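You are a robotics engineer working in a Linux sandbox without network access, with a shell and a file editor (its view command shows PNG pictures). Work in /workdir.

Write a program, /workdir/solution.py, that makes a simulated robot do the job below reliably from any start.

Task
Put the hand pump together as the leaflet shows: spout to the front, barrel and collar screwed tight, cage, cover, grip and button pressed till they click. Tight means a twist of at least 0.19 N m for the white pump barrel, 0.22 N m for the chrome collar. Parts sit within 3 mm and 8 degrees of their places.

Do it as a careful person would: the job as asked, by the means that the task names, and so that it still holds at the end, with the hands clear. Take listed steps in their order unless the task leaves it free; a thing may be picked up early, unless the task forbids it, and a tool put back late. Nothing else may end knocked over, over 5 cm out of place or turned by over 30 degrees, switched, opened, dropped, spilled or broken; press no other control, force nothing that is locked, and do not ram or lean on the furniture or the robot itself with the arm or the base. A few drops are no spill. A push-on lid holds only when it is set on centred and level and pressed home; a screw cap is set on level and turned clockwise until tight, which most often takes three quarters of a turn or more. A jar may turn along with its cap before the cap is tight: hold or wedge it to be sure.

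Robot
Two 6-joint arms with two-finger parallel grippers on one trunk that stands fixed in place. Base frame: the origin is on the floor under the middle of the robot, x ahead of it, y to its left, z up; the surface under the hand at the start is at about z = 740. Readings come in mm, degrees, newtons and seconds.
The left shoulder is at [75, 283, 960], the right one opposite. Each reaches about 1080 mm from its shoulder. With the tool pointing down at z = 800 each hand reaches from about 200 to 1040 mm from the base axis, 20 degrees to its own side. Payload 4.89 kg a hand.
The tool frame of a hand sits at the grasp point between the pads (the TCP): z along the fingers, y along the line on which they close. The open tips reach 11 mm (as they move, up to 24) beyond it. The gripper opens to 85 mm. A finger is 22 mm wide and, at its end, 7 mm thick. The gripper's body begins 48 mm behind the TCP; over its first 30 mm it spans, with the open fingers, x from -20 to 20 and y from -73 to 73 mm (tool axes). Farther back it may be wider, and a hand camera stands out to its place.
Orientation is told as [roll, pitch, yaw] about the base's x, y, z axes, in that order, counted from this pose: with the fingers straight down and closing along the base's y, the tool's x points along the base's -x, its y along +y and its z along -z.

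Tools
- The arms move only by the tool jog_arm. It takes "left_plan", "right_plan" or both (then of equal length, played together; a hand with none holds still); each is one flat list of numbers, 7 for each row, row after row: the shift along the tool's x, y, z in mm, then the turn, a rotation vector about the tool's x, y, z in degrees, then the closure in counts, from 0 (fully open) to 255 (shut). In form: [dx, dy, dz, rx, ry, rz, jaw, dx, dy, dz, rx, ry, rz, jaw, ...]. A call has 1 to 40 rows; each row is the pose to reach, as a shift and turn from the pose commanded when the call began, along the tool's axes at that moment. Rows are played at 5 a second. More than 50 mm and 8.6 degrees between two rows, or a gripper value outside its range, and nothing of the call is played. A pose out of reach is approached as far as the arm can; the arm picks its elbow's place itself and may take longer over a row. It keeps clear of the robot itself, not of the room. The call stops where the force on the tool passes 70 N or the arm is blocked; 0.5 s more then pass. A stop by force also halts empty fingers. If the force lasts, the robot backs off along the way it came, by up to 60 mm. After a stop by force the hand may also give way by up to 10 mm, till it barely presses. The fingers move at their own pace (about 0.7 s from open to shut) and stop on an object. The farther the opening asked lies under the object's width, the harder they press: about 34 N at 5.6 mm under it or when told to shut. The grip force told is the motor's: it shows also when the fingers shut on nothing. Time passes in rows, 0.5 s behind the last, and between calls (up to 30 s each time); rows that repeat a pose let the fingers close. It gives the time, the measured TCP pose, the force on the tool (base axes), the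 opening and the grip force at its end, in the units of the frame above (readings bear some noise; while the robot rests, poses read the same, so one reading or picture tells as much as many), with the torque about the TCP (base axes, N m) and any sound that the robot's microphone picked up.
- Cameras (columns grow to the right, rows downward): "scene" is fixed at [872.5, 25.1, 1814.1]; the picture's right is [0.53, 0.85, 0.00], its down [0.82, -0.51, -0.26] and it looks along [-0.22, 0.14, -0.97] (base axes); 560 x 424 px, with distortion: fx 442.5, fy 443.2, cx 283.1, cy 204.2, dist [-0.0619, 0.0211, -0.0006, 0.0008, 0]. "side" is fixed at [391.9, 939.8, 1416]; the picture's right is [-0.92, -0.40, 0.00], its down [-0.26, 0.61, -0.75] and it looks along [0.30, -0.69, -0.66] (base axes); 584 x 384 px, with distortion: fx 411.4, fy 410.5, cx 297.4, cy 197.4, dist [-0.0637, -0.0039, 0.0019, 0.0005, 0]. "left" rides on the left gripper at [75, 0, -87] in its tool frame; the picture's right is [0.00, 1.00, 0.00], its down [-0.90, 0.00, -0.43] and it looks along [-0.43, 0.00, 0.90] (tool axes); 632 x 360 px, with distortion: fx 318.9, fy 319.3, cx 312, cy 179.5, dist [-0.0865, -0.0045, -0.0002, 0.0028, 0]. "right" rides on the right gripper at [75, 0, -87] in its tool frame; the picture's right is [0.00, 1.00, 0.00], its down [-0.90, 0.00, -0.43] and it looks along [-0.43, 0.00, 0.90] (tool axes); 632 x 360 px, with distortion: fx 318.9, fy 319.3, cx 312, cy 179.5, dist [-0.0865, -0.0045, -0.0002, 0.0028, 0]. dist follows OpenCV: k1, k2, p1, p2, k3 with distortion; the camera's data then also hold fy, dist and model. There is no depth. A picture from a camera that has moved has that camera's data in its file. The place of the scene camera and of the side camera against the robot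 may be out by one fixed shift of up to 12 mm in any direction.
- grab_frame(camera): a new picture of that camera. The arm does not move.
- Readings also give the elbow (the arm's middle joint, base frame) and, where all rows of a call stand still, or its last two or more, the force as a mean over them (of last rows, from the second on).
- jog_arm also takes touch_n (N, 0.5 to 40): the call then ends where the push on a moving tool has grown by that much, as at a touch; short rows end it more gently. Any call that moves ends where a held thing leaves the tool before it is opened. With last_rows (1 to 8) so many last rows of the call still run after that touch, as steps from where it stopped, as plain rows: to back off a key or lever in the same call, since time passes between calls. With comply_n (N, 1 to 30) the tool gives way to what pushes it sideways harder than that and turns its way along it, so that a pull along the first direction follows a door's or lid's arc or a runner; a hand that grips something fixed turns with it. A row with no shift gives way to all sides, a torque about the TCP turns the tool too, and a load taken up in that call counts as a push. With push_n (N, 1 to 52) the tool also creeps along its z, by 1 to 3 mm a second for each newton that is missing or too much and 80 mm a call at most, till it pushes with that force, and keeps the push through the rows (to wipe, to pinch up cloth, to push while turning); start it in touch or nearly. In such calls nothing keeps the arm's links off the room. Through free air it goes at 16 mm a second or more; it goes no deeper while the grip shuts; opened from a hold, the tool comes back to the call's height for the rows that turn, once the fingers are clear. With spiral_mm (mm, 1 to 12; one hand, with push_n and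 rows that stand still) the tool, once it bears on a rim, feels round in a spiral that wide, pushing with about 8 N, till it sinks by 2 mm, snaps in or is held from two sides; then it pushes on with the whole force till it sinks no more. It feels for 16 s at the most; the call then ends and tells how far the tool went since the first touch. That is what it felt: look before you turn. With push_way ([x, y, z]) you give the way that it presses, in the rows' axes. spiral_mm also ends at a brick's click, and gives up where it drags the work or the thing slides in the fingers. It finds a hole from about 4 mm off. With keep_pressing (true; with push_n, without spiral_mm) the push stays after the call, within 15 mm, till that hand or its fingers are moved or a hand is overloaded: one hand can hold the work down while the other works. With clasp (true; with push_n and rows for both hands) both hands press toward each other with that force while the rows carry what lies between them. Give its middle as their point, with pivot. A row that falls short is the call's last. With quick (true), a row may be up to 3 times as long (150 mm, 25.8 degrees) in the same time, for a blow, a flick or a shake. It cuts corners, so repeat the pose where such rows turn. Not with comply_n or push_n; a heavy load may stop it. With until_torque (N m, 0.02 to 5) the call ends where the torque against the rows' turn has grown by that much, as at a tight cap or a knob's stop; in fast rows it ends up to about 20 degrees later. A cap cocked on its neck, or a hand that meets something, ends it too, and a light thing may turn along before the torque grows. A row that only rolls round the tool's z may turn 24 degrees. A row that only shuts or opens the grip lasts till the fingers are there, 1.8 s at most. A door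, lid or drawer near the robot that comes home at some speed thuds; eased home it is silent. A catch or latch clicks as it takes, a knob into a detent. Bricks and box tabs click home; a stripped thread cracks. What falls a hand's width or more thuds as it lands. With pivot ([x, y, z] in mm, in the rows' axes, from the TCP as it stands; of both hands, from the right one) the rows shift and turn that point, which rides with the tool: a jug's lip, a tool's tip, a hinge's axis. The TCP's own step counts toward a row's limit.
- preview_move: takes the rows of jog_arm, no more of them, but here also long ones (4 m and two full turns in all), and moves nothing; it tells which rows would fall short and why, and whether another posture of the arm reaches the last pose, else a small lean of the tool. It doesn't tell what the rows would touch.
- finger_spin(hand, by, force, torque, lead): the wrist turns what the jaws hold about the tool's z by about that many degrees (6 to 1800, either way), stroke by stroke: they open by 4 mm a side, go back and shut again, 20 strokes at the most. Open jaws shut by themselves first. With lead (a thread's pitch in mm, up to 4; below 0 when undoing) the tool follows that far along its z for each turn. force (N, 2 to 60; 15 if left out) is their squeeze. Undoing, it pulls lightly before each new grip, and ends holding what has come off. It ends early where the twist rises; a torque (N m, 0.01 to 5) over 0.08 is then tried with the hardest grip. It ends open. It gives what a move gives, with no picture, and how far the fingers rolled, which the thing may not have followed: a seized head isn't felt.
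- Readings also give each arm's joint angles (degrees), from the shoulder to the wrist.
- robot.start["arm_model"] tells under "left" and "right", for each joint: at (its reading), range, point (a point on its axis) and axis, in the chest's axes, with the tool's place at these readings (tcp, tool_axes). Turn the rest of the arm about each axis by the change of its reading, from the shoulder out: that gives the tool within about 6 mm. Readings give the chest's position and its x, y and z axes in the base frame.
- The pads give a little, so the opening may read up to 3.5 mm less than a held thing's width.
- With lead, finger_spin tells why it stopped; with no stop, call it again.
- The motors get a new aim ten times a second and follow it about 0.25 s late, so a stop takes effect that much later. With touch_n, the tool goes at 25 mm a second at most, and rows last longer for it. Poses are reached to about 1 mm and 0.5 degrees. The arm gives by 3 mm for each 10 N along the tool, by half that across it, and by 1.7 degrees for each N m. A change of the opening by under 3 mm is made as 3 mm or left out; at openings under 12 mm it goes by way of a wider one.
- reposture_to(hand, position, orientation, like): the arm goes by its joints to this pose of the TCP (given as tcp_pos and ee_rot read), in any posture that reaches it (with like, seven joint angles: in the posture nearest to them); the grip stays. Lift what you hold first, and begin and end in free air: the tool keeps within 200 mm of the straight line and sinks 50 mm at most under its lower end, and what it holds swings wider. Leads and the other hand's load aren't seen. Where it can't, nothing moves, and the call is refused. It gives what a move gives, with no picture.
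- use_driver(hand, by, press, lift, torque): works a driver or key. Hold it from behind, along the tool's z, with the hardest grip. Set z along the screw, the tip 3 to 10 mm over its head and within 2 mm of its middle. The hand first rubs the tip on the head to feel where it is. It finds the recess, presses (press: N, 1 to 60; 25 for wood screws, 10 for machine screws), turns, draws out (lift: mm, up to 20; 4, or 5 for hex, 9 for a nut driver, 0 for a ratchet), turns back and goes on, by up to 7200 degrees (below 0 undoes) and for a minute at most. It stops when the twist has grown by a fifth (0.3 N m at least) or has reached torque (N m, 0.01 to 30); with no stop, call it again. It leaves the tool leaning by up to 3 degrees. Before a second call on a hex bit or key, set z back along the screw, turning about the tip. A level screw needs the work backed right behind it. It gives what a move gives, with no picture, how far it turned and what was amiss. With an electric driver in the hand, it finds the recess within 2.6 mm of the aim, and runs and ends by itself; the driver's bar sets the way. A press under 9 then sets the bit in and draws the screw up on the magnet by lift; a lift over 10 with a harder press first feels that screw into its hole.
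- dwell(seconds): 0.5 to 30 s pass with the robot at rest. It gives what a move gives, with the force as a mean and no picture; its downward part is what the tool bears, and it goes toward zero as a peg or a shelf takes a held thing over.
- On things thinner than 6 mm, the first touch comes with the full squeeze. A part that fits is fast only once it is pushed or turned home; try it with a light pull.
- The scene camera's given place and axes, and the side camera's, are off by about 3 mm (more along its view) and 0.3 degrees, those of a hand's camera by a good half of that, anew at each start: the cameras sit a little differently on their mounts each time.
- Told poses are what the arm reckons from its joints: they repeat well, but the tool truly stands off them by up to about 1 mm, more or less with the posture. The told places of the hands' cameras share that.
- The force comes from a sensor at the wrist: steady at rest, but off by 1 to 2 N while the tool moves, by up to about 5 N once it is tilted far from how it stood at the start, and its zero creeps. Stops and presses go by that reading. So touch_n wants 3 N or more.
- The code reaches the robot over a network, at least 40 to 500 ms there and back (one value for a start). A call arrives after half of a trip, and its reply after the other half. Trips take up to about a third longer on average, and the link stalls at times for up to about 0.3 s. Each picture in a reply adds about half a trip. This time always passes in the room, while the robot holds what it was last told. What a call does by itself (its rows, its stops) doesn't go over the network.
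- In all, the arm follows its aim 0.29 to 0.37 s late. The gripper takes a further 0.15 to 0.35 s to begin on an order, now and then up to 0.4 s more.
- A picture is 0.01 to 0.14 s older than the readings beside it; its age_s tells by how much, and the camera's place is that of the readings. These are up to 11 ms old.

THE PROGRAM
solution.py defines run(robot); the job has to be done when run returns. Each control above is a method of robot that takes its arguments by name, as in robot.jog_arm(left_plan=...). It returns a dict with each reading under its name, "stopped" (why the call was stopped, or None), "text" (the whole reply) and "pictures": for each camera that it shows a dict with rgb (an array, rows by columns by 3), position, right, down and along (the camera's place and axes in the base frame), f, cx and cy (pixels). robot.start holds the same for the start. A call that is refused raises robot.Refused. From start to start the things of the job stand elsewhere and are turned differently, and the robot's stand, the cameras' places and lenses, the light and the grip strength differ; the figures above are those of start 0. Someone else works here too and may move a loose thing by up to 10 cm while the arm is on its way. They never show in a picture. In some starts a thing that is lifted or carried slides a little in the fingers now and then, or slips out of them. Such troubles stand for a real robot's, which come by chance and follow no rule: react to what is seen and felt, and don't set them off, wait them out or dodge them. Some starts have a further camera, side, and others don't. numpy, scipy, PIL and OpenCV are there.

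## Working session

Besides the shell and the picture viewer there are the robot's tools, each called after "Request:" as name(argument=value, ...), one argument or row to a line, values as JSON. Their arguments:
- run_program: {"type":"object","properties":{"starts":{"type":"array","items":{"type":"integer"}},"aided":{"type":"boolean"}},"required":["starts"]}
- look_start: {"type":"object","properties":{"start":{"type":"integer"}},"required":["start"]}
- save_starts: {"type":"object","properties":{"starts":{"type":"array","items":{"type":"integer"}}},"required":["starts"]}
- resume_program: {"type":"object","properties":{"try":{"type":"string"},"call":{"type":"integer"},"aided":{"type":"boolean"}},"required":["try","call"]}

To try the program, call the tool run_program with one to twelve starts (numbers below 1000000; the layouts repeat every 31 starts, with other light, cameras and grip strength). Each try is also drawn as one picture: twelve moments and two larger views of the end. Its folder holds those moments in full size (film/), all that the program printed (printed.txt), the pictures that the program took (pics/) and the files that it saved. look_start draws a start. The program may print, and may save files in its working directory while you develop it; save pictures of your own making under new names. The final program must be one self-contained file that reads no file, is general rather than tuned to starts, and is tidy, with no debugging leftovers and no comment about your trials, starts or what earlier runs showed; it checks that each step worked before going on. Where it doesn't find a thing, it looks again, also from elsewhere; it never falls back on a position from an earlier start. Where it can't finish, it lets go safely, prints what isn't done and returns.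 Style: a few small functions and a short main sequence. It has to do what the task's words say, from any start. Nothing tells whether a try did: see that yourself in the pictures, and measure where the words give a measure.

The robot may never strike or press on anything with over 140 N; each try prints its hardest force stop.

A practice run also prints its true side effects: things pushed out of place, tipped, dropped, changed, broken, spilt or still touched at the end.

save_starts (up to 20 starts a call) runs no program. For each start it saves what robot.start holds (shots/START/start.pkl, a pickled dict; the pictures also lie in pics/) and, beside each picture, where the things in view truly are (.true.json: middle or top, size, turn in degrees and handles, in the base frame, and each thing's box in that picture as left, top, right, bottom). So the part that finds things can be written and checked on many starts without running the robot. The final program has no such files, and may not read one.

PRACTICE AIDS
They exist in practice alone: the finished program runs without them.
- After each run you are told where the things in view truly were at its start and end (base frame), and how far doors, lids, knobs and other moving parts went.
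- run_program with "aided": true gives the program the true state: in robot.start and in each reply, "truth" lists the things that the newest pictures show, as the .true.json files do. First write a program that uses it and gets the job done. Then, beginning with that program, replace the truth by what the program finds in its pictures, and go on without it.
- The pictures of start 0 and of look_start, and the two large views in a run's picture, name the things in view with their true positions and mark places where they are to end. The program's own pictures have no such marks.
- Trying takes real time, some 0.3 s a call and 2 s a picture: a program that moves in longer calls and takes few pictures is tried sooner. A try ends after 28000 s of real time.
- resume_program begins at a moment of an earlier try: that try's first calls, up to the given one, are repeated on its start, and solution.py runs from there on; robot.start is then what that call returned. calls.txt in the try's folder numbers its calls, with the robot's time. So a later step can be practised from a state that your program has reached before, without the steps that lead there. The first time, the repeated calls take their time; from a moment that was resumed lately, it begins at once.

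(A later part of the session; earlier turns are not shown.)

Request:
run_program(
  starts=[2015,2016,2017,2018,2019,2020,2021,2022],
)

```text
start 2015: the program ran to its end; ended at 1479 s after 504 calls; force stops 0; side effects: none; picture: runs/049_start2015/film.png
truly, at the start (base frame, mm): blue valve ball middle [738.0, 129.0, 748.0], turned 131.0 degrees; black gasket middle [678.0, 129.0, 748.0], turned -75.0 degrees; chrome spout middle [685.0, 623.0, 758.0], turned 79.0 degrees; green outlet valve middle [925.0, 129.0, 749.0], turned 128.0 degrees; orange plunger middle [578.0, 36.0, 789.0], turned -95.0 degrees; grey guide bush middle [766.0, -77.0, 756.0], turned -173.0 degrees; red rod seal middle [881.0, 105.0, 750.0], turned 71.0 degrees; yellow ball cage middle [626.0, 3.0, 759.0], turned 95.0 degrees; white pump barrel middle [647.0, 361.0, 767.0], turned -32.0 degrees; chrome valve cover middle [691.0, -155.0, 752.0], turned -5.0 degrees; chrome collar middle [774.0, 70.0, 765.0], turned -90.0 degrees; black ribbed grip middle [712.0, 475.0, 750.0], turned 137.0 degrees; grey grip button middle [779.0, -10.0, 763.0], turned -90.0 degrees; small draining board middle [744.0, -5.0, 750.0], turned -90.0 degrees
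truly, at the end (base frame, mm): blue valve ball middle [744.0, 230.0, 809.0], turned -139.0 degrees; black gasket middle [744.0, 230.0, 837.0], turned 3.0 degrees; chrome spout middle [710.0, 230.0, 857.0], turned -91.0 degrees; green outlet valve middle [689.0, 230.0, 876.0], turned 147.0 degrees; orange plunger middle [744.0, 230.0, 871.0], turned -74.0 degrees; grey guide bush middle [744.0, 230.0, 881.0], turned -151.0 degrees; red rod seal middle [744.0, 230.0, 892.0], turned 41.0 degrees; yellow ball cage middle [744.0, 230.0, 811.0], turned 110.0 degrees; white pump barrel middle [744.0, 230.0, 835.0], turned 168.0 degrees; chrome valve cover middle [688.0, 230.0, 879.0], turned 75.0 degrees; chrome collar middle [744.0, 230.0, 884.0], turned -92.0 degrees; black ribbed grip middle [744.0, 230.0, 918.0], turned 113.0 degrees; grey grip button middle [744.0, 230.0, 929.0], turned -69.0 degrees; white hose elbow middle [689.0, 749.0, 769.0], turned -90.0 degrees; red outlet valve middle [629.0, 795.0, 758.0], turned -90.0 degrees; green pressure sensor middle [754.0, 760.0, 762.0], turned -90.0 degrees
The barrel is tight at 0.55 N m.
The collar is tight at 0.56 N m.
The pump is put together.

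start 2016: the program ran to its end; ended at 1674 s after 600 calls; force stops 0; side effects: none; picture: runs/049_start2016/film.png
truly, at the start (base frame, mm): blue valve ball middle [1018.0, -51.0, 748.0], turned 27.0 degrees; black gasket middle [941.0, 131.0, 742.0], turned 91.0 degrees; chrome spout middle [748.0, 523.0, 758.0], turned -47.0 degrees; green outlet valve middle [627.0, 122.0, 749.0], turned 43.0 degrees; orange plunger middle [973.0, -161.0, 797.0], turned 11.0 degrees; grey guide bush middle [706.0, 40.0, 756.0], turned -61.0 degrees; red rod seal middle [833.0, -195.0, 747.0], turned 96.0 degrees; yellow ball cage middle [754.0, -63.0, 759.0], turned -87.0 degrees; white pump barrel middle [686.0, 200.0, 785.0], turned -91.0 degrees; chrome valve cover middle [808.0, -113.0, 759.0], turned 91.0 degrees; chrome collar middle [884.0, 19.0, 765.0], turned -87.0 degrees; black ribbed grip middle [705.0, 325.0, 750.0], turned -136.0 degrees; grey grip button middle [894.0, -61.0, 763.0], turned -87.0 degrees
truly, at the end (base frame, mm): blue valve ball middle [794.0, 180.0, 809.0], turned -31.0 degrees; black gasket middle [794.0, 180.0, 837.0], turned 62.0 degrees; chrome spout middle [759.0, 180.0, 857.0], turned -89.0 degrees; green outlet valve middle [737.0, 180.0, 876.0], turned 71.0 degrees; orange plunger middle [795.0, 180.0, 871.0], turned 57.0 degrees; grey guide bush middle [795.0, 180.0, 881.0], turned -46.0 degrees; yellow ball cage middle [794.0, 180.0, 811.0], turned -63.0 degrees; white pump barrel middle [794.0, 180.0, 835.0], turned -81.0 degrees; chrome valve cover middle [738.0, 180.0, 879.0], turned 100.0 degrees; chrome collar middle [794.0, 180.0, 884.0], turned -95.0 degrees; black ribbed grip middle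 [795.0, 180.0, 918.0], turned -136.0 degrees; grey grip button middle [795.0, 180.0, 929.0], turned -87.0 degrees; red outlet valve middle [679.0, 745.0, 758.0], turned -90.0 degrees; white hose elbow middle [739.0, 699.0, 769.0], turned -90.0 degrees; blue inlet valve middle [679.0, 800.0, 758.0], turned -90.0 degrees; brass thumb nut middle [739.0, 775.0, 755.0], turned -90.0 degrees
The barrel is tight at 0.80 N m.
the plunger slipped out of the fingers
The collar is tight at 0.34 N m.
The pump is put together.

start 2017: the program ran to its end; ended at 1790 s after 770 calls; force stops 0; side effects: none; picture: runs/049_start2017/film.png
truly, at the start (base frame, mm): blue valve ball middle [618.0, 74.0, 748.0], turned -35.0 degrees; black gasket middle [951.0, -155.0, 746.0], turned -116.0 degrees; chrome spout middle [747.0, 398.0, 758.0], turned -102.0 degrees; green outlet valve middle [815.0, -274.0, 757.0], turned 136.0 degrees; orange plunger middle [924.0, 71.0, 789.0], turned 155.0 degrees; grey guide bush middle [866.0, 74.0, 748.0], turned -72.0 degrees; red rod seal middle [893.0, -40.0, 750.0], turned 83.0 degrees; yellow ball cage middle [671.0, -167.0, 759.0], turned -87.0 degrees; white pump barrel middle [656.0, 183.0, 785.0], turned -120.0 degrees; chrome valve cover middle [725.0, -213.0, 759.0], turned -163.0 degrees; chrome collar middle [802.0, -86.0, 765.0], turned -87.0 degrees; black ribbed grip middle [741.0, 229.0, 750.0], turned -179.0 degrees; grey grip button middle [811.0, -166.0, 763.0], turned -87.0 degrees; small draining board middle [776.0, -163.0, 750.0], turned -87.0 degrees
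truly, at the end (base frame, mm): blue valve ball middle [794.0, 80.0, 809.0], turned -17.0 degrees; black gasket middle [795.0, 81.0, 837.0], turned -96.0 degrees; chrome spout middle [759.0, 80.0, 857.0], turned -90.0 degrees; green outlet valve middle [737.0, 80.0, 876.0], turned -176.0 degrees; orange plunger middle [795.0, 80.0, 871.0], turned 140.0 degrees; grey guide bush middle [794.0, 81.0, 881.0], turned -110.0 degrees; red rod seal middle [795.0, 81.0, 892.0], turned 74.0 degrees; yellow ball cage middle [794.0, 80.0, 811.0], turned -46.0 degrees; white pump barrel middle [794.0, 80.0, 835.0], turned 116.0 degrees; chrome valve cover middle [738.0, 80.0, 879.0], turned -142.0 degrees; chrome collar middle [794.0, 80.0, 884.0], turned -89.0 degrees; black ribbed grip middle [795.0, 80.0, 918.0], turned -167.0 degrees; grey grip button middle [795.0, 80.0, 929.0], turned 115.0 degrees; red outlet valve middle [679.0, 645.0, 758.0], turned -90.0 degrees; white hose elbow middle [739.0, 600.0, 769.0], turned -90.0 degrees; blue inlet valve middle [679.0, 700.0, 758.0], turned -90.0 degrees
the barrel slipped out of the fingers
The barrel is tight at 0.50 N m.
The collar is tight at 0.43 N m.
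the button slipped out of the fingers
the button has not clicked
the button has not clicked
the button has not clicked
the button has not clicked
the button has not clicked
the button has not clicked
the button has not clicked
the button has not clicked
the button has not clicked
Stopped: the button has not clicked. Not done: button

start 2018: the program ran to its end; ended at 1399 s after 570 calls; force stops 0; side effects: none; picture: runs/049_start2018/film.png
truly, at the start (base frame, mm): blue valve ball middle [688.0, 325.0, 748.0], turned -30.0 degrees; black gasket middle [740.0, 249.0, 742.0], turned 96.0 degrees; chrome spout middle [732.0, 482.0, 758.0], turned -104.0 degrees; green outlet valve middle [935.0, -28.0, 757.0], turned -166.0 degrees; orange plunger middle [915.0, -118.0, 797.0], turned 53.0 degrees; grey guide bush middle [677.0, 26.0, 748.0], turned -36.0 degrees; red rod seal middle [717.0, -104.0, 750.0], turned -172.0 degrees; yellow ball cage middle [769.0, -15.0, 759.0], turned -67.0 degrees; white pump barrel middle [824.0, 370.0, 785.0], turned -92.0 degrees; chrome valve cover middle [826.0, -203.0, 751.0], turned 162.0 degrees; chrome collar middle [895.0, 44.0, 765.0], turned -94.0 degrees; black ribbed grip middle [733.0, 386.0, 750.0], turned -83.0 degrees; grey grip button middle [894.0, -37.0, 763.0], turned -94.0 degrees
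truly, at the end (base frame, mm): blue valve ball middle [844.0, 180.0, 809.0], turned -33.0 degrees; black gasket middle [843.0, 180.0, 837.0], turned 83.0 degrees; chrome spout middle [809.0, 180.0, 857.0], turned -90.0 degrees; green outlet valve middle [788.0, 180.0, 876.0], turned -170.0 degrees; orange plunger middle [845.0, 180.0, 871.0], turned 65.0 degrees; grey guide bush middle [844.0, 180.0, 881.0], turned -13.0 degrees; red rod seal middle [844.0, 180.0, 892.0], turned -139.0 degrees; yellow ball cage middle [844.0, 180.0, 811.0], turned -43.0 degrees; white pump barrel middle [844.0, 180.0, 835.0], turned -101.0 degrees; chrome valve cover middle [788.0, 180.0, 879.0], turned -174.0 degrees; chrome collar middle [844.0, 180.0, 884.0], turned -118.0 degrees; black ribbed grip middle [845.0, 180.0, 918.0], turned -98.0 degrees; grey grip button middle [845.0, 180.0, 929.0], turned -91.0 degrees; red outlet valve middle [729.0, 745.0, 758.0], turned -90.0 degrees; white hose elbow middle [789.0, 699.0, 769.0], turned -90.0 degrees
The barrel is tight at 0.85 N m.
The collar is tight at 0.61 N m.
the cover slipped out of the fingers
The pump is put together.

start 2019: the program ran to its end; ended at 1559 s after 581 calls; force stops 0; side effects: none; picture: runs/049_start2019/film.png
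truly, at the start (base frame, mm): blue valve ball middle [964.0, -41.0, 748.0], turned 155.0 degrees; black gasket middle [873.0, 120.0, 758.0], turned -115.0 degrees; chrome spout middle [792.0, 621.0, 758.0], turned -14.0 degrees; green outlet valve middle [714.0, 216.0, 749.0], turned -88.0 degrees; orange plunger middle [907.0, 206.0, 789.0], turned -163.0 degrees; grey guide bush middle [982.0, 135.0, 748.0], turned -98.0 degrees; red rod seal middle [874.0, 2.0, 750.0], turned 136.0 degrees; yellow ball cage middle [664.0, 25.0, 759.0], turned -88.0 degrees; white pump barrel middle [764.0, 434.0, 767.0], turned 93.0 degrees; chrome valve cover middle [737.0, -53.0, 759.0], turned -88.0 degrees; chrome collar middle [796.0, 105.0, 765.0], turned -88.0 degrees; black ribbed grip middle [656.0, 432.0, 750.0], turned -89.0 degrees; grey grip button middle [805.0, 42.0, 761.0], turned 22.0 degrees; hand pump leaflet middle [947.0, 467.0, 873.0], turned -90.0 degrees; small draining board middle [769.0, 29.0, 750.0], turned -88.0 degrees
truly, at the end (base frame, mm): blue valve ball middle [794.0, 230.0, 809.0], turned 178.0 degrees; black gasket middle [794.0, 231.0, 837.0], turned -103.0 degrees; chrome spout middle [760.0, 229.0, 857.0], turned -90.0 degrees; green outlet valve middle [738.0, 229.0, 876.0], turned -90.0 degrees; orange plunger middle [795.0, 230.0, 871.0], turned -163.0 degrees; grey guide bush middle [794.0, 230.0, 881.0], turned -93.0 degrees; red rod seal middle [794.0, 230.0, 892.0], turned 153.0 degrees; yellow ball cage middle [794.0, 230.0, 811.0], turned -61.0 degrees; white pump barrel middle [794.0, 230.0, 835.0], turned 175.0 degrees; chrome valve cover middle [738.0, 229.0, 879.0], turned -81.0 degrees; chrome collar middle [794.0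, 230.0, 884.0], turned -83.0 degrees; black ribbed grip middle [795.0, 230.0, 918.0], turned -106.0 degrees; grey grip button middle [795.0, 230.0, 929.0], turned 72.0 degrees; white hose elbow middle [739.0, 749.0, 769.0], turned -90.0 degrees; red outlet valve middle [679.0, 795.0, 758.0], turned -90.0 degrees
The barrel is tight at 0.47 N m.
The collar is tight at 0.43 N m.
the cover is no longer where it was
The pump is put together.

start 2020: the program ran to its end; ended at 1570 s after 568 calls; force stops 0; side effects: none; picture: runs/049_start2020/film.png
truly, at the start (base frame, mm): blue valve ball middle [617.0, -69.0, 756.0], turned -112.0 degrees; black gasket middle [842.0, 170.0, 742.0], turned -69.0 degrees; chrome spout middle [653.0, 566.0, 758.0], turned 99.0 degrees; green outlet valve middle [939.0, -1.0, 749.0], turned 104.0 degrees; orange plunger middle [562.0, -111.0, 789.0], turned 49.0 degrees; grey guide bush middle [637.0, 257.0, 748.0], turned -172.0 degrees; red rod seal middle [900.0, -154.0, 742.0], turned 127.0 degrees; yellow ball cage middle [639.0, -5.0, 759.0], turned -90.0 degrees; white pump barrel middle [723.0, 383.0, 767.0], turned 107.0 degrees; chrome valve cover middle [722.0, -46.0, 759.0], turned 18.0 degrees; chrome collar middle [783.0, 86.0, 765.0], turned -50.0 degrees; black ribbed grip middle [620.0, 418.0, 750.0], turned -129.0 degrees; grey grip button middle [779.0, -10.0, 763.0], turned -90.0 degrees; small draining board middle [744.0, -5.0, 750.0], turned -90.0 degrees
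truly, at the end (base frame, mm): black gasket middle [743.0, 229.0, 837.0], turned -96.0 degrees; chrome spout middle [709.0, 230.0, 857.0], turned -90.0 degrees; orange plunger middle [745.0, 230.0, 871.0], turned 80.0 degrees; grey guide bush middle [744.0, 230.0, 881.0], turned 147.0 degrees; red rod seal middle [744.0, 230.0, 892.0], turned -164.0 degrees; yellow ball cage middle [744.0, 230.0, 811.0], turned -66.0 degrees; white pump barrel middle [744.0, 230.0, 835.0], turned 173.0 degrees; chrome valve cover middle [688.0, 229.0, 879.0], turned 41.0 degrees; chrome collar middle [744.0, 230.0, 884.0], turned -51.0 degrees; black ribbed grip middle [745.0, 230.0, 918.0], turned -137.0 degrees; grey grip button middle [745.0, 230.0, 929.0], turned -69.0 degrees; white hose elbow middle [689.0, 749.0, 769.0], turned -90.0 degrees; hand pump leaflet middle [884.0, 492.0, 873.0], turned -88.0 degrees; green pressure sensor middle [754.0, 760.0, 762.0], turned -90.0 degrees; brass thumb nut middle [689.0, 825.0, 755.0], turned -90.0 degrees
the fingers did not get the bush
The barrel is tight at 0.58 N m.
The collar is tight at 0.35 N m.
The pump is put together.

start 2021: the program ran to its end; ended at 1761 s after 695 calls; force stops 0; side effects: none; picture: runs/049_start2021/film.png
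truly, at the start (base frame, mm): blue valve ball middle [721.0, 316.0, 748.0], turned 54.0 degrees; black gasket middle [716.0, 73.0, 748.0], turned -13.0 degrees; chrome spout middle [726.0, 515.0, 758.0], turned -97.0 degrees; green outlet valve middle [944.0, 141.0, 749.0], turned -155.0 degrees; orange plunger middle [1028.0, -132.0, 789.0], turned 165.0 degrees; grey guide bush middle [741.0, 159.0, 748.0], turned 157.0 degrees; red rod seal middle [861.0, -118.0, 750.0], turned -40.0 degrees; yellow ball cage middle [723.0, -61.0, 759.0], turned -92.0 degrees; white pump barrel middle [817.0, 291.0, 767.0], turned 10.0 degrees; chrome valve cover middle [775.0, -160.0, 759.0], turned -165.0 degrees; chrome collar middle [860.0, 9.0, 765.0], turned -92.0 degrees; black ribbed grip middle [702.0, 429.0, 750.0], turned -116.0 degrees; grey grip button middle [862.0, -71.0, 763.0], turned -92.0 degrees; hand pump leaflet middle [988.0, 420.0, 873.0], turned -90.0 degrees; small draining board middle [827.0, -65.0, 750.0], turned -92.0 degrees; white hose elbow middle [789.0, 699.0, 769.0], turned -90.0 degrees
truly, at the end (base frame, mm): blue valve ball middle [844.0, 180.0, 809.0], turned 44.0 degrees; black gasket middle [845.0, 180.0, 837.0], turned 60.0 degrees; chrome spout middle [810.0, 180.0, 857.0], turned -90.0 degrees; green outlet valve middle [788.0, 180.0, 876.0], turned 149.0 degrees; orange plunger middle [844.0, 179.0, 871.0], turned -157.0 degrees; grey guide bush middle [844.0, 180.0, 881.0], turned 154.0 degrees; red rod seal middle [844.0, 180.0, 892.0], turned 15.0 degrees; yellow ball cage middle [844.0, 180.0, 811.0], turned -103.0 degrees; white pump barrel middle [844.0, 180.0, 835.0], turned 39.0 degrees; chrome valve cover middle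 [788.0, 180.0, 879.0], turned -150.0 degrees; chrome collar middle [844.0, 180.0, 884.0], turned -84.0 degrees; black ribbed grip middle [844.0, 179.0, 918.0], turned -134.0 degrees; grey grip button middle [844.0, 179.0, 929.0], turned -56.0 degrees; red outlet valve middle [729.0, 745.0, 758.0], turned -90.0 degrees; white hose elbow middle [789.0, 699.0, 769.0], turned -90.0 degrees; blue inlet valve middle [729.0, 800.0, 758.0], turned -90.0 degrees
The barrel is tight at 0.65 N m.
The collar is tight at 0.33 N m.
the button slipped out of the fingers
The pump is put together.

start 2022: the program ran to its end; ended at 1345 s after 508 calls; force stops 0; side effects: none; picture: runs/049_start2022/film.png
truly, at the start (base frame, mm): blue valve ball middle [833.0, -263.0, 756.0], turned 101.0 degrees; black gasket middle [890.0, 7.0, 742.0], turned -83.0 degrees; chrome spout middle [655.0, 388.0, 758.0], turned -77.0 degrees; green outlet valve middle [736.0, -252.0, 757.0], turned 148.0 degrees; orange plunger middle [911.0, -163.0, 789.0], turned 41.0 degrees; grey guide bush middle [605.0, -266.0, 756.0], turned 84.0 degrees; red rod seal middle [657.0, -6.0, 742.0], turned -42.0 degrees; yellow ball cage middle [600.0, -181.0, 759.0], turned -45.0 degrees; white pump barrel middle [668.0, 194.0, 785.0], turned -83.0 degrees; chrome valve cover middle [671.0, -211.0, 759.0], turned 37.0 degrees; chrome collar middle [738.0, -105.0, 765.0], turned 96.0 degrees; black ribbed grip middle [642.0, 294.0, 750.0], turned -134.0 degrees; grey grip button middle [749.0, -164.0, 763.0], turned -90.0 degrees; small draining board middle [714.0, -159.0, 750.0], turned -90.0 degrees
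truly, at the end (base frame, mm): black gasket middle [744.0, 81.0, 837.0], turned -50.0 degrees; chrome spout middle [710.0, 79.0, 857.0], turned -87.0 degrees; green outlet valve middle [689.0, 79.0, 876.0], turned 175.0 degrees; orange plunger middle [745.0, 80.0, 871.0], turned 56.0 degrees; grey guide bush middle [744.0, 80.0, 881.0], turned 125.0 degrees; red rod seal middle [744.0, 80.0, 892.0], turned -93.0 degrees; yellow ball cage middle [744.0, 80.0, 811.0], turned -4.0 degrees; white pump barrel middle [744.0, 80.0, 835.0], turned -73.0 degrees; chrome valve cover middle [688.0, 78.0, 879.0], turned 76.0 degrees; chrome collar middle [744.0, 80.0, 884.0], turned 118.0 degrees; black ribbed grip middle [745.0, 80.0, 918.0], turned -128.0 degrees; grey grip button middle [745.0, 80.0, 929.0], turned -63.0 degrees; red outlet valve middle [629.0, 645.0, 758.0], turned -90.0 degrees; white hose elbow middle [689.0, 600.0, 769.0], turned -90.0 degrees; blue inlet valve middle [629.0, 700.0, 758.0], turned -90.0 degrees; brass thumb nut middle [689.0, 675.0, 755.0], turned -90.0 degrees
The barrel is tight at 0.57 N m.
The collar is tight at 0.34 N m.
The pump is put together.
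```

```bash
cd /workdir; ls runs | tail -12; ls runs/049_start2017 runs/049_start2017/pics | head -80; cat runs/049_start2017/printed.txt | tail -60
```

```text
045_start6
046_start6
047_start6
048_start6
049_start2015
049_start2016
049_start2017
049_start2018
049_start2019
049_start2020
049_start2021
049_start2022
runs/049_start2017:
calls.txt
film
film.png
pics
printed.txt
solution.py

runs/049_start2017/pics:
000_left.json
000_left.png
000_right.json
000_right.png
000_scene.json
000_scene.png
000_side.json
000_side.png
004_right.json
004_right.png
006_right.json
006_right.png
008_right.json
008_right.png
011_right.json
011_right.png
015_left.json
015_left.png
017_left.json
017_left.png
019_left.json
019_left.png
022_left.json
022_left.png
024_left.json
024_left.png
026_left.json
026_left.png
029_left.json
029_left.png
031_left.json
031_left.png
034_left.json
034_left.png
037_left.json
037_left.png
039_left.json
039_left.png
042_left.json
042_left.png
046_right.json
046_right.png
049_right.json
049_right.png
051_right.json
051_right.png
054_right.json
054_right.png
056_right.json
056_right.png
059_right.json
059_right.png
063_left.json
063_left.png
066_left.json
066_left.png
068_left.json
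068_left.png
072_left.json
072_left.png
081_left.json
081_left.png
088_left.json
088_left.png
090_left.json
090_left.png
094_left.json
094_left.png
096_left.json
096_left.png
105_left.json
the barrel slipped out of the fingers
The barrel is tight at 0.50 N m.
The collar is tight at 0.43 N m.
the button slipped out of the fingers
the button has not clicked
the button has not clicked
the button has not clicked
the button has not clicked
the button has not clicked
the button has not clicked
the button has not clicked
the button has not clicked
the button has not clicked
Stopped: the button has not clicked. Not done: button
```

```bash
cd /workdir; cat src/h_job.py src/z_main.py
```

```text
# ---------------------------------------------------------------- looking round

SURVEY = {"right": [(690, -100, 1080, 25.5), (690, -260, 1080, 25.5), (760, -260, 1060, 0), (760, -100, 1060, 0)],
          "left": [(690, y, 1080, 25.5) for y in (560, 400, 240, 80)] + [(725, 80, 1127, 0), (725, 240, 1127, 0)]}


def survey(arms, aside=0):
    """Looks over the whole table with both hand cameras and notes what stands where."""
    views = []
    for arm in arms[::-1]:
        own = []
        for x, y, z, pitch in SURVEY[arm.side]:
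            R = about("y", pitch) @ DOWN
            arm.travel(arm.raised(pose([x, y + aside, z] - R @ CAMERA[:3, 3], R), 0, 0), OPEN)
            own.append(arm.look())
        arm.camera.balance(own)
        views += own
    arms[0].room.study(views)
    return views


def sight_in(arm, shape, T, point):
    """Looks at a point of a thing from all round, which fixes both the thing's pose and the camera's place on the hand."""
    views = []
    for yaw, height in ((0, 75), (-70, 55), (-145, 85), (0, 125), (70, 85), (145, 55)):
        tools = pose(carry(T, point) + np.outer(height + np.arange(0, 80, 10), UP), about("z", yaw) @ DOWN)
        usable = (arm.reach(tools) > 0) & (arm.clearance(tools, OPEN, horizon=15) > 12)
        if usable.any():
            arm.travel(tools[usable.argmax()], OPEN)
            views.append(arm.look())
    if len(views) > 2:
        T, = calibrate([shape], [centre_camera(shape, T, views)], views, (4, 3, 2, 2, 2))
    if len(views) < 3 or edge_support(shape, T, views) < 0.3:
        raise Trouble(f"the {arm.side} camera can't be sighted in")
    return T


def get_bearings(arms):
    """Finds everything, and fixes the cameras' places and the pump's axis."""
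    (left, right), room = arms, arms[0].room
    views = survey(arms)
    room.base = sight_in(left, BASE, room.base, 45 * UP)
    sight_in(right, BOARD, room.board, BOARD.corners.min(0) + 20 * UP)
    room.study(views)


def look_at(arms, part, back, point=None):
    """Three views of the place where a part was last seen."""
    point = carry(arms[0].room.parts[part], part.shape.middle if point is None else point)
    for arm in sorted(arms, key=lambda arm: norm(point[:2] - arm.pan[:2]) - 150 * arm.sign - 1e3 * arm.sign * (point[2] > 820)):
        views = []
        while len(views) < 3 and (T := vantage(arm, point, part, views, back)) is not None:
            arm.travel(T, OPEN)
            views.append(arm.look())
        if views:
            return views
    raise Trouble(f"no camera gets near the {part.name}")


def locate(arms, part):
    """Finds a loose part afresh: where it was, then farther round, then on the whole table."""
    room = arms[0].room
    for aside in (0, 0, 60, -50, 30, -25):
        if part not in room.parts:
            survey(arms, aside)
        if part in room.parts:
            views = look_at(arms, part, 70)
            if room.inspect(part, views):
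                room.review(views)
                return views
            views += look_at(arms, part, 170)
            region = room.around(part, 160)
            del room.parts[part]
            room.parts.update(room.search([part], views, region, 4))
    raise Lost(f"the {part.name} is nowhere to be seen")


def sight_spout(arms):
    """Measures how the spout is turned on the barrel, and where its valve seat is."""
    room = arms[0].room
    views = look_at(arms, SPOUT, 70, [SPOUT_SEAT, 0, 36])
    hiding = [(part.shape, room.parts[part]) for part in room.fitted if part is not SPOUT]
    starts = room.home(SPOUT) @ pose([0, 0, 0], about("z", np.arange(-21, 21.1, 3)))
    fits = [fit(SPOUT.shape, T, views, (1, 1, 0.5, 0.01, 0.01, 3), hiding=hiding) for T in starts]
    T = max(fits, key=lambda T: edge_support(SPOUT.shape, T, views, hiding))
    room.parts[SPOUT] = fit(Shape(SPOUT.shape.bodies[1]), T, views, (1, 1, 0.3, 0.01, 0.01, 0.01), (2, 2), hiding=hiding)
    return departure(T, room.home(SPOUT))[5]


# ---------------------------------------------------------------- handling

def pick(arm, part, grasp, there, views):
    """Takes a part and lifts it; views are those that showed where it lies."""
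    room, T = arm.room, arm.room.parts[part]
    room.failed_grasps.append(T @ grasp)
    arm.travel(backed(T @ grasp, HOVER), opening_for(part))
    if views:
        views = [arm.look()] + [view for view in views if view.camera is arm.camera]
        T = fit(part.shape, T, views, (2, 2, 0.01, 0.01, 0.01, 2), (4, 3, 2, 2))
        if edge_support(part.shape, T, views[:1]) < 0.32:
            raise Trouble(f"the {part.name} is no longer where it was")
    goal = T @ grasp
    arm.slide(backed(goal, 25))
    arm.feel(shifted(goal, -2 * part.thin * UP), 1.5 + 2.5 * part.thin, 4, 9)
    if norm(arm.tool[:3, 3] - goal[:3, 3]) > 3.5:
        raise Trouble(f"the fingers met something on their way to the {part.name}")
    if part is SEAL:  # a soft grip needs the finger tips clear of the ground
        arm.slide(shifted(goal, (arm.tool[2, 3] - goal[2, 3] + 2.1) * UP))
    arm.take(max(part.width - 8, 0))
    if not arm.holds or not -2.5 - 9 * (part is SEAL) < arm.width - part.width < 2.5:
        raise Trouble(f"the fingers did not get the {part.name}")
    off = departure(np.linalg.inv(arm.tool) @ T, np.linalg.inv(grasp)) * [part is not GASKET, 0, 1, 0, 1, 1]
    arm.load = part, nudge(np.linalg.inv(there), off, np.linalg.inv(there)[:3, 3])
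    if not room.threaded(part):
        arm.slide(shifted(arm.aim, LIFT * UP))
    room.failed_grasps.clear()


def check_hold(arm):
    """Looks whether the part has slid in the fingers, and notes how it lies in them now. The gasket swings in its pinch."""
    (part, held), view = arm.load, arm.look()
    T = arm.tool @ held
    if part is GASKET:
        axes = T[:3, :3]
        slides, spread = grid(np.arange(-7.5, 8, 2.5), [0], (-2, 0, 2)) @ axes.T, (2, 0.7, 1, 4, 4, 0.1)
    else:
        across = unit(np.cross(arm.tool[:3, 1], UP))
        axes = np.c_[across, arm.tool[:3, 1], np.cross(across, arm.tool[:3, 1])]
        slides, spread = np.outer((0, 3, 6, 9), -UP), (0.3, 0.3, 1.5, 0.5, 3, 1)
    fits = [fit(part.shape, shifted(T, slid), [view], spread, (5, 4, 3, 2), axes) for slid in slides]
    scores = [edge_support(part.shape, U, [view]) - 0.006 * norm(slid) * (part is not GASKET) for slid, U in zip(slides, fits)]
    U = fits[np.argmax(scores)]
    if max(scores) > 0.3 and norm(carry(U, part.shape.corners) - carry(T, part.shape.corners)).max() > 2 * (part is not GASKET):
        arm.load = part, np.linalg.inv(arm.tool) @ U


def tool_for(arm, place):
    return place @ np.linalg.inv(arm.load[1])


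def release(arm):
    part, held = arm.load
    arm.room.parts[part], arm.load = arm.tool @ held, None
    arm.grip(opening_for(part) - 3)
    arm.slide(backed(arm.aim, HOVER - 10))


def set_down(arm, place):
    arm.travel(tool_for(arm, shifted(place, LIFT * UP)))
    check_hold(arm)
    arm.slide(tool_for(arm, shifted(place, 14 * UP)))
    arm.feel(tool_for(arm, shifted(place, -4 * UP)), 6, 4, 9)
    release(arm)


def landing(room, part):
    """The pose at which a part is let go. The gasket, held by its wall, is hooked over the barrel's top."""
    if part is not GASKET:
        return room.home(part)
    T = shifted(room.home(part), (room.entry(part) + 1 - room.home(part)[2, 3]) * UP)
    return nudge(T, np.r_[0, 0, 0, 6 * T[:3, 0]], carry(T, [0, GASKET_WALL, 0]))


def fetch(arms, part):
    """Gets a part into the left hand, upright; if it lies amiss or too far off, it is moved first."""
    left, room = arms[0], arms[0].room
    for _ in range(6):
        views = [] if room.standoff(part) < np.inf else locate(arms, part)
        if tilt(room.parts[part]) < 1:
            way = plan(left, part, fitting_grasps(part), landing(room, part)[None], 0)[1]
            if way:
                return pick(left, part, *way[:2], views)
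        move(arms, part, views)
    raise Trouble(f"the {part.name} can't be brought upright")


def make_room(arms):
    """Moves the parts aside that the growing pump would hem in."""
    room = arms[0].room
    for part in PARTS[PARTS.index(GASKET):]:
        if part in room.parts and room.crowded(carry(room.parts[part], part.shape.middle)[:2]):
            move(arms, part, locate(arms, part))


def move(arms, part, views):
    """Puts a part on a free spot: upright in the left arm's reach, or a step nearer to that."""
    best = (-np.inf, None, None)
    for option in plan_move(arms, part):
        best = max(best, option, key=lambda o: o[0])
        if best[0] > 0:
            break
    if best[1] is None:
        raise Trouble(f"there is no way to take the {part.name}")
    _, arm, (grasp, there, place) = best
    pick(arm, part, grasp, there, views)
    set_down(arm, place)


# ---------------------------------------------------------------- fitting

SEATED = 2.4  # mm by which a part that is home may be felt off its height
TIGHT = 0.28  # N m that a screwed part must be felt to bear
GIVE = 0.6  # mm by which arm and fingers give for each newton of a push


def seat(arm, part):
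    """Lowers the held part onto the pump as far as it goes; where it meets a rim, it tries a little aside."""
    room = arm.room
    place = landing(room, part)
    over = room.entry(part) - place[2, 3] + 5 * (part is GASKET)
    arm.travel(tool_for(arm, shifted(place, (over + 22) * UP)))
    check_hold(arm)
    for radius, way in [(0, 0), *itertools.product((1.4, 2.8), (0, 180, 60, 240, 120, 300))]:
        goal = tool_for(arm, shifted(place, about("z", float(way))[:, 0] * radius))
        arm.slide(shifted(goal, (over + 5) * UP))
        arm.feel(shifted(goal, -4 * UP), 4 + part.proud)
        if (arm.tool @ arm.load[1])[2, 3] < room.home(part)[2, 3] + part.proud:
            return
        arm.slide(shifted(goal, (over + 8) * UP), touch=15)
        if arm.stopped:
            return
    raise Trouble(f"the {part.name} does not go on")


def from_above(T, height, opening, yaw=0.0):
    """The tool pose that has the finger tips at a height on the axis of a pose."""
    return pose(T[:3, 3] + (height + tip_reach(opening)) * UP, about("z", yaw) @ DOWN)


def screw(arm, part, by):
    """Turns a part on its thread by some degrees at most, lets go of it, and tells whether it got tight."""
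    arm.room.parts[part], arm.load = arm.room.home(part), None
    arm.order(arm.robot.finger_spin, hand=arm.side, by=by, force=30, torque=0.45, lead=2)
    arm.aim, arm.opening, tight = arm.tool, arm.width, "rose to the torque" in arm.stopped
    arm.slide(backed(arm.aim, HOVER - 10))
    return tight


def reach_round(arm, part):
    """Lowers the open fingers round a part that sits on its thread."""
    grasp = from_above(arm.room.home(part), part.tips, part.width)
    arm.travel(backed(grasp, HOVER), opening_for(part) + 6)
    arm.feel(grasp, 2, step=9)
    if norm(arm.tool[:3, 3] - grasp[:3, 3]) > 4:
        raise Trouble(f"the fingers do not get round the {part.name}")


def draw_up(arm, part):
    """Turns a part on in small steps until the wrist feels its twist, and tells the most that it felt."""
    zero, most = arm.twist, 0
    arm.grip(part.width - 14)
    for _ in range(40):
        arm.play((arm.aim @ pose([0, 0, 0], about("z", 0.7)))[None])
        most = max(most, abs(arm.twist - zero))
        if most > part.twist:
            break
    arm.grip(opening_for(part) + 6)
    arm.slide(backed(arm.aim, HOVER - 10))
    return most


def tighten(arm, part):
    """Screws a part down and measures that it is tight. The barrel gets the greater twist, as it has to bear the collar's."""
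    reach_round(arm, part)
    if not screw(arm, part, 720):
        raise Trouble(f"the {part.name} does not screw down")
    reach_round(arm, part)
    twist = draw_up(arm, part)
    if twist < TIGHT:
        raise Trouble(f"the {part.name} does not get tight")
    print(f"The {part.name} is tight at {twist:.2f} N m.")


def centre_gasket(arm):
    """Shuts the fingers round the barrel's top from two sides, so that a gasket which hangs there drops down."""
    home, height = arm.room.home(BARREL), BARREL.shape.height
    for yaw in (0.0, 90.0):
        arm.travel(from_above(home, height + 20, OPEN, yaw), OPEN)
        arm.feel(from_above(home, height - 6, OPEN, yaw), 2, step=9)
        arm.grip(55)
        arm.grip(OPEN)


def press(arm, part, yaw):
    """Pushes on a part with the finger tips, until it clicks if it should, and tells how high it then stands."""
    home = arm.room.home(part)
    down = from_above(home, part.top, part.straddle, yaw)
    start = max(arm.room.entry(part) - home[2, 3] + 3, 12) if part.straddle else 12
    arm.travel(shifted(down, (start + 12) * UP), part.straddle)
    arm.slide(shifted(down, start * UP))
    arm.feel(shifted(down, -5 * UP), 6.5, 7)
    for force in (22, 36, 50) if part.clicks else () if part.twist or part is GASKET else (15,):
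        height = arm.tool[2, 3] - down[2, 3]
        if -SEATED < height < part.proud and (not arm.room.latched(part) if part.clicks else height > 1.5):
            arm.play(np.array([arm.aim] * 8), push_n=force)
            arm.slide(shifted(arm.aim, (GIVE * force + 5) * UP))
            arm.feel(shifted(down, -5 * UP), 6.5, 7)
    height = arm.tool[2, 3] - down[2, 3]
    if part.straddle:
        if arm.squeeze > 1.5:  # the part stands askew between the fingers
            height = max(height, 2 * SEATED)
        arm.grip(part.straddle + 10)
    arm.slide(shifted(down, (start + 12) * UP))
    return height


def push_home(arm, part):
    """Pushes a part down, a ring that hangs askew from several sides, and notes where it then is."""
    room, home = arm.room, arm.room.home(part)
    room.parts[part] = home
    if part is GASKET:
        centre_gasket(arm)
    for yaw in (0.0, 45.0, -45.0, 90.0) if part.thin else (0.0,):
        height = press(arm, part, yaw)
        if height < SEATED:
            break
    room.parts[part] = shifted(home, height * UP)
    if height < -SEATED:
        room.drop(part)


def install(arms, part):
    """Fits one part and checks that it is home. One that was left on the pump is felt for first."""
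    left, room = arms[0], arms[0].room
    if room.standoff(part) < np.inf:
        push_home(left, part)
    if room.standoff(part) > SEATED:
        fetch(arms, part)
        if not room.threaded(part):
            seat(left, part)
        if part.twist:
            screw(left, part, 980)
        else:
            release(left)
        push_home(left, part)
    if room.standoff(part) > SEATED:
        raise Trouble(f"the {part.name} is not on its seat")
    if part.clicks and not left.clicked:
        raise Trouble(f"the {part.name} has not clicked")
    room.parts[part], left.clicked = room.home(part), False
    room.fitted.append(part)


def true_spout(arms):
    """Turns the spout back to the front if the collar has dragged it along."""
    left, room = arms[0], arms[0].room
    for tolerance in (1, 1.2, 2, 3):
        if abs(sight_spout(arms)) < tolerance:
            return
        grasps = pose([82, 0, 14 + tip_reach(20)], about("z", [0.0, 180]) @ DOWN)
        grasp = grasps[np.argmax(ease(left, SPOUT, room.parts[SPOUT] @ grasps, 34))]
        left.travel(backed(room.parts[SPOUT] @ grasp, HOVER), 34)
        left.feel(room.parts[SPOUT] @ grasp, 2)
        left.grip(18)
        left.slide(room.home(SPOUT) @ grasp)
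        left.grip(34)
        left.slide(backed(left.aim, HOVER))
    raise Trouble("the spout does not point to the front")


def recover(arm):
    """Gets a hand away from where it is, and sets down what it holds."""
    if arm.load:
        part, held = arm.load
        arm.slide(shifted(arm.aim, HOVER * UP))
        spots = arm.room.spots(part, [arm])
        if not len(spots):
            raise Trouble(f"there is no free place for the {part.name}")
        places, worth = next(resting_places(part, spots, True, arm.pan))
        load, arm.load = arm.load, None
        worth = worth + ease(arm, part, places @ np.linalg.inv(held), opening_for(part))
        arm.load = load
        set_down(arm, places[worth.argmax()])
    elif arm.clearance(arm.aim[None], arm.width, horizon=16)[0] < 15:
        arm.grip(min(max(arm.opening, arm.width) + 8, OPEN))
        arm.slide(backed(arm.aim, HOVER - 10))


def persist(arms, step, *what):
    """Tries a step again after trouble, a few times."""
    for left in range(9, -1, -1):
        try:
            return step(*what)
        except Trouble as trouble:
            print(trouble)
            for arm in arms:
                with contextlib.suppress(Trouble):
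                    recover(arm)
            if not left:
                raise


def run(robot):
    room = Room()
    left, right = arms = [Arm(robot, side, room) for side in ("left", "right")]
    left.other, right.other = right, left
    try:
        persist(arms, get_bearings, arms)
        persist(arms, make_room, arms)
        for part in PARTS:
            if part is VALVE:
                persist(arms, sight_spout, arms)
            persist(arms, install, arms, part)
            if part is COLLAR:
                persist(arms, true_spout, arms)
            if part.twist:
                persist(arms, tighten, left, part)
        print("The pump is put together." if room.latched(BUTTON) else "All parts are on, but a catch has come out again.")
    except (Trouble, Lost) as trouble:
        print(f"Stopped: {trouble}. Not done:", ", ".join(part.name for part in PARTS if part not in room.fitted))
    for arm in arms:
        with contextlib.suppress(Trouble):
            arm.travel(arm.rest)
```

```bash
cd /workdir; tail -150 runs/049_start2017/calls.txt | cut -c1-220; ls runs/049_start2017/pics | tail -40; ls runs/049_start2017/film
```

```text
621 1516.3 s jog_arm
622 1519.4 s jog_arm
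623 1519.5 s grab_frame
624 1528.6 s jog_arm
625 1528.7 s grab_frame
626 1530.0 s jog_arm
627 1532.1 s jog_arm
628 1533.5 s jog_arm
629 1534.5 s jog_arm
630 1536.0 s jog_arm
631 1539.6 s jog_arm
632 1541.5 s jog_arm
633 1541.6 s grab_frame
634 1546.1 s jog_arm
635 1546.3 s grab_frame
636 1552.1 s jog_arm
637 1556.3 s jog_arm
638 1556.3 s grab_frame
639 1564.0 s jog_arm
640 1564.1 s grab_frame
641 1565.4 s jog_arm
642 1567.5 s jog_arm
643 1569.1 s jog_arm
644 1570.0 s jog_arm
645 1571.6 s jog_arm
646 1576.6 s jog_arm
647 1576.7 s grab_frame
648 1578.2 s jog_arm
649 1580.3 s jog_arm
650 1581.6 s jog_arm
651 1583.0 s jog_arm
652 1584.4 s jog_arm
653 1585.5 s jog_arm
654 1587.8 s jog_arm
655 1590.2 s jog_arm
656 1591.3 s jog_arm
657 1593.2 s jog_arm
658 1595.6 s jog_arm
659 1596.8 s jog_arm
660 1598.6 s jog_arm
661 1601.0 s jog_arm
662 1602.4 s jog_arm
663 1604.3 s jog_arm
664 1605.5 s jog_arm
665 1606.9 s jog_arm
666 1608.0 s jog_arm
667 1610.3 s jog_arm
668 1612.7 s jog_arm
669 1613.8 s jog_arm
670 1615.7 s jog_arm
671 1618.1 s jog_arm
672 1619.2 s jog_arm
673 1621.1 s jog_arm
674 1623.5 s jog_arm
675 1624.8 s jog_arm
676 1626.7 s jog_arm
677 1627.9 s jog_arm
678 1629.3 s jog_arm
679 1630.5 s jog_arm
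680 1632.8 s jog_arm
681 1635.1 s jog_arm
682 1636.3 s jog_arm
683 1638.2 s jog_arm
684 1640.5 s jog_arm
685 1641.7 s jog_arm
686 1643.6 s jog_arm
687 1646.0 s jog_arm
688 1647.3 s jog_arm
689 1649.3 s jog_arm
690 1650.4 s jog_arm
691 1651.8 s jog_arm
692 1653.0 s jog_arm
693 1655.2 s jog_arm
694 1657.6 s jog_arm
695 1658.7 s jog_arm
696 1660.6 s jog_arm
697 1663.0 s jog_arm
698 1664.1 s jog_arm
699 1666.1 s jog_arm
700 1668.5 s jog_arm
701 1669.8 s jog_arm
702 1671.8 s jog_arm
703 1673.0 s jog_arm
704 1674.3 s jog_arm
705 1675.5 s jog_arm
706 1677.8 s jog_arm
707 1680.2 s jog_arm
708 1681.3 s jog_arm
709 1683.1 s jog_arm
710 1685.5 s jog_arm
711 1686.7 s jog_arm
712 1688.5 s jog_arm
713 1690.9 s jog_arm
714 1692.3 s jog_arm
715 1694.1 s jog_arm
716 1695.3 s jog_arm
717 1696.7 s jog_arm
718 1697.8 s jog_arm
719 1700.1 s jog_arm
720 1702.5 s jog_arm
721 1703.6 s jog_arm
722 1705.5 s jog_arm
723 1707.9 s jog_arm
724 1709.1 s jog_arm
725 1710.9 s jog_arm
726 1713.3 s jog_arm
727 1714.6 s jog_arm
728 1716.5 s jog_arm
729 1717.7 s jog_arm
730 1719.1 s jog_arm
731 1720.2 s jog_arm
732 1722.7 s jog_arm
733 1725.0 s jog_arm
734 1726.2 s jog_arm
735 1728.0 s jog_arm
736 1730.4 s jog_arm
737 1731.6 s jog_arm
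738 1733.4 s jog_arm
739 1735.8 s jog_arm
740 1737.1 s jog_arm
741 1739.0 s jog_arm
742 1740.2 s jog_arm
743 1741.6 s jog_arm
744 1742.8 s jog_arm
745 1745.0 s jog_arm
746 1747.4 s jog_arm
747 1748.5 s jog_arm
748 1750.5 s jog_arm
749 1752.8 s jog_arm
750 1754.0 s jog_arm
751 1755.9 s jog_arm
752 1758.3 s jog_arm
753 1759.6 s jog_arm
754 1761.5 s jog_arm
755 1762.7 s jog_arm
756 1764.1 s jog_arm
757 1765.2 s jog_arm
758 1767.5 s jog_arm
759 1769.9 s jog_arm
760 1771.1 s jog_arm
761 1772.9 s jog_arm
762 1775.3 s jog_arm
763 1776.4 s jog_arm
764 1778.3 s jog_arm
765 1780.7 s jog_arm
766 1782.0 s jog_arm
767 1783.9 s jog_arm
768 1785.1 s jog_arm
769 1788.7 s jog_arm
770 1790.1 s jog_arm
603_left.json
603_left.png
609_left.json
609_left.png
611_left.json
611_left.png
614_left.json
614_left.png
617_left.json
617_left.png
624_left.json
624_left.png
642_left.json
642_left.png
644_left.json
644_left.png
647_left.json
647_left.png
649_left.json
649_left.png
656_left.json
656_left.png
673_left.json
673_left.png
675_left.json
675_left.png
678_left.json
678_left.png
680_left.json
680_left.png
688_left.json
688_left.png
690_left.json
690_left.png
693_left.json
693_left.png
696_left.json
696_left.png
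703_left.json
703_left.png
00_0s.png
01_52s.png
02_92s.png
03_179s.png
04_257s.png
05_376s.png
06_583s.png
07_805s.png
08_1051s.png
09_1330s.png
10_1564s.png
11_1790s.png
```

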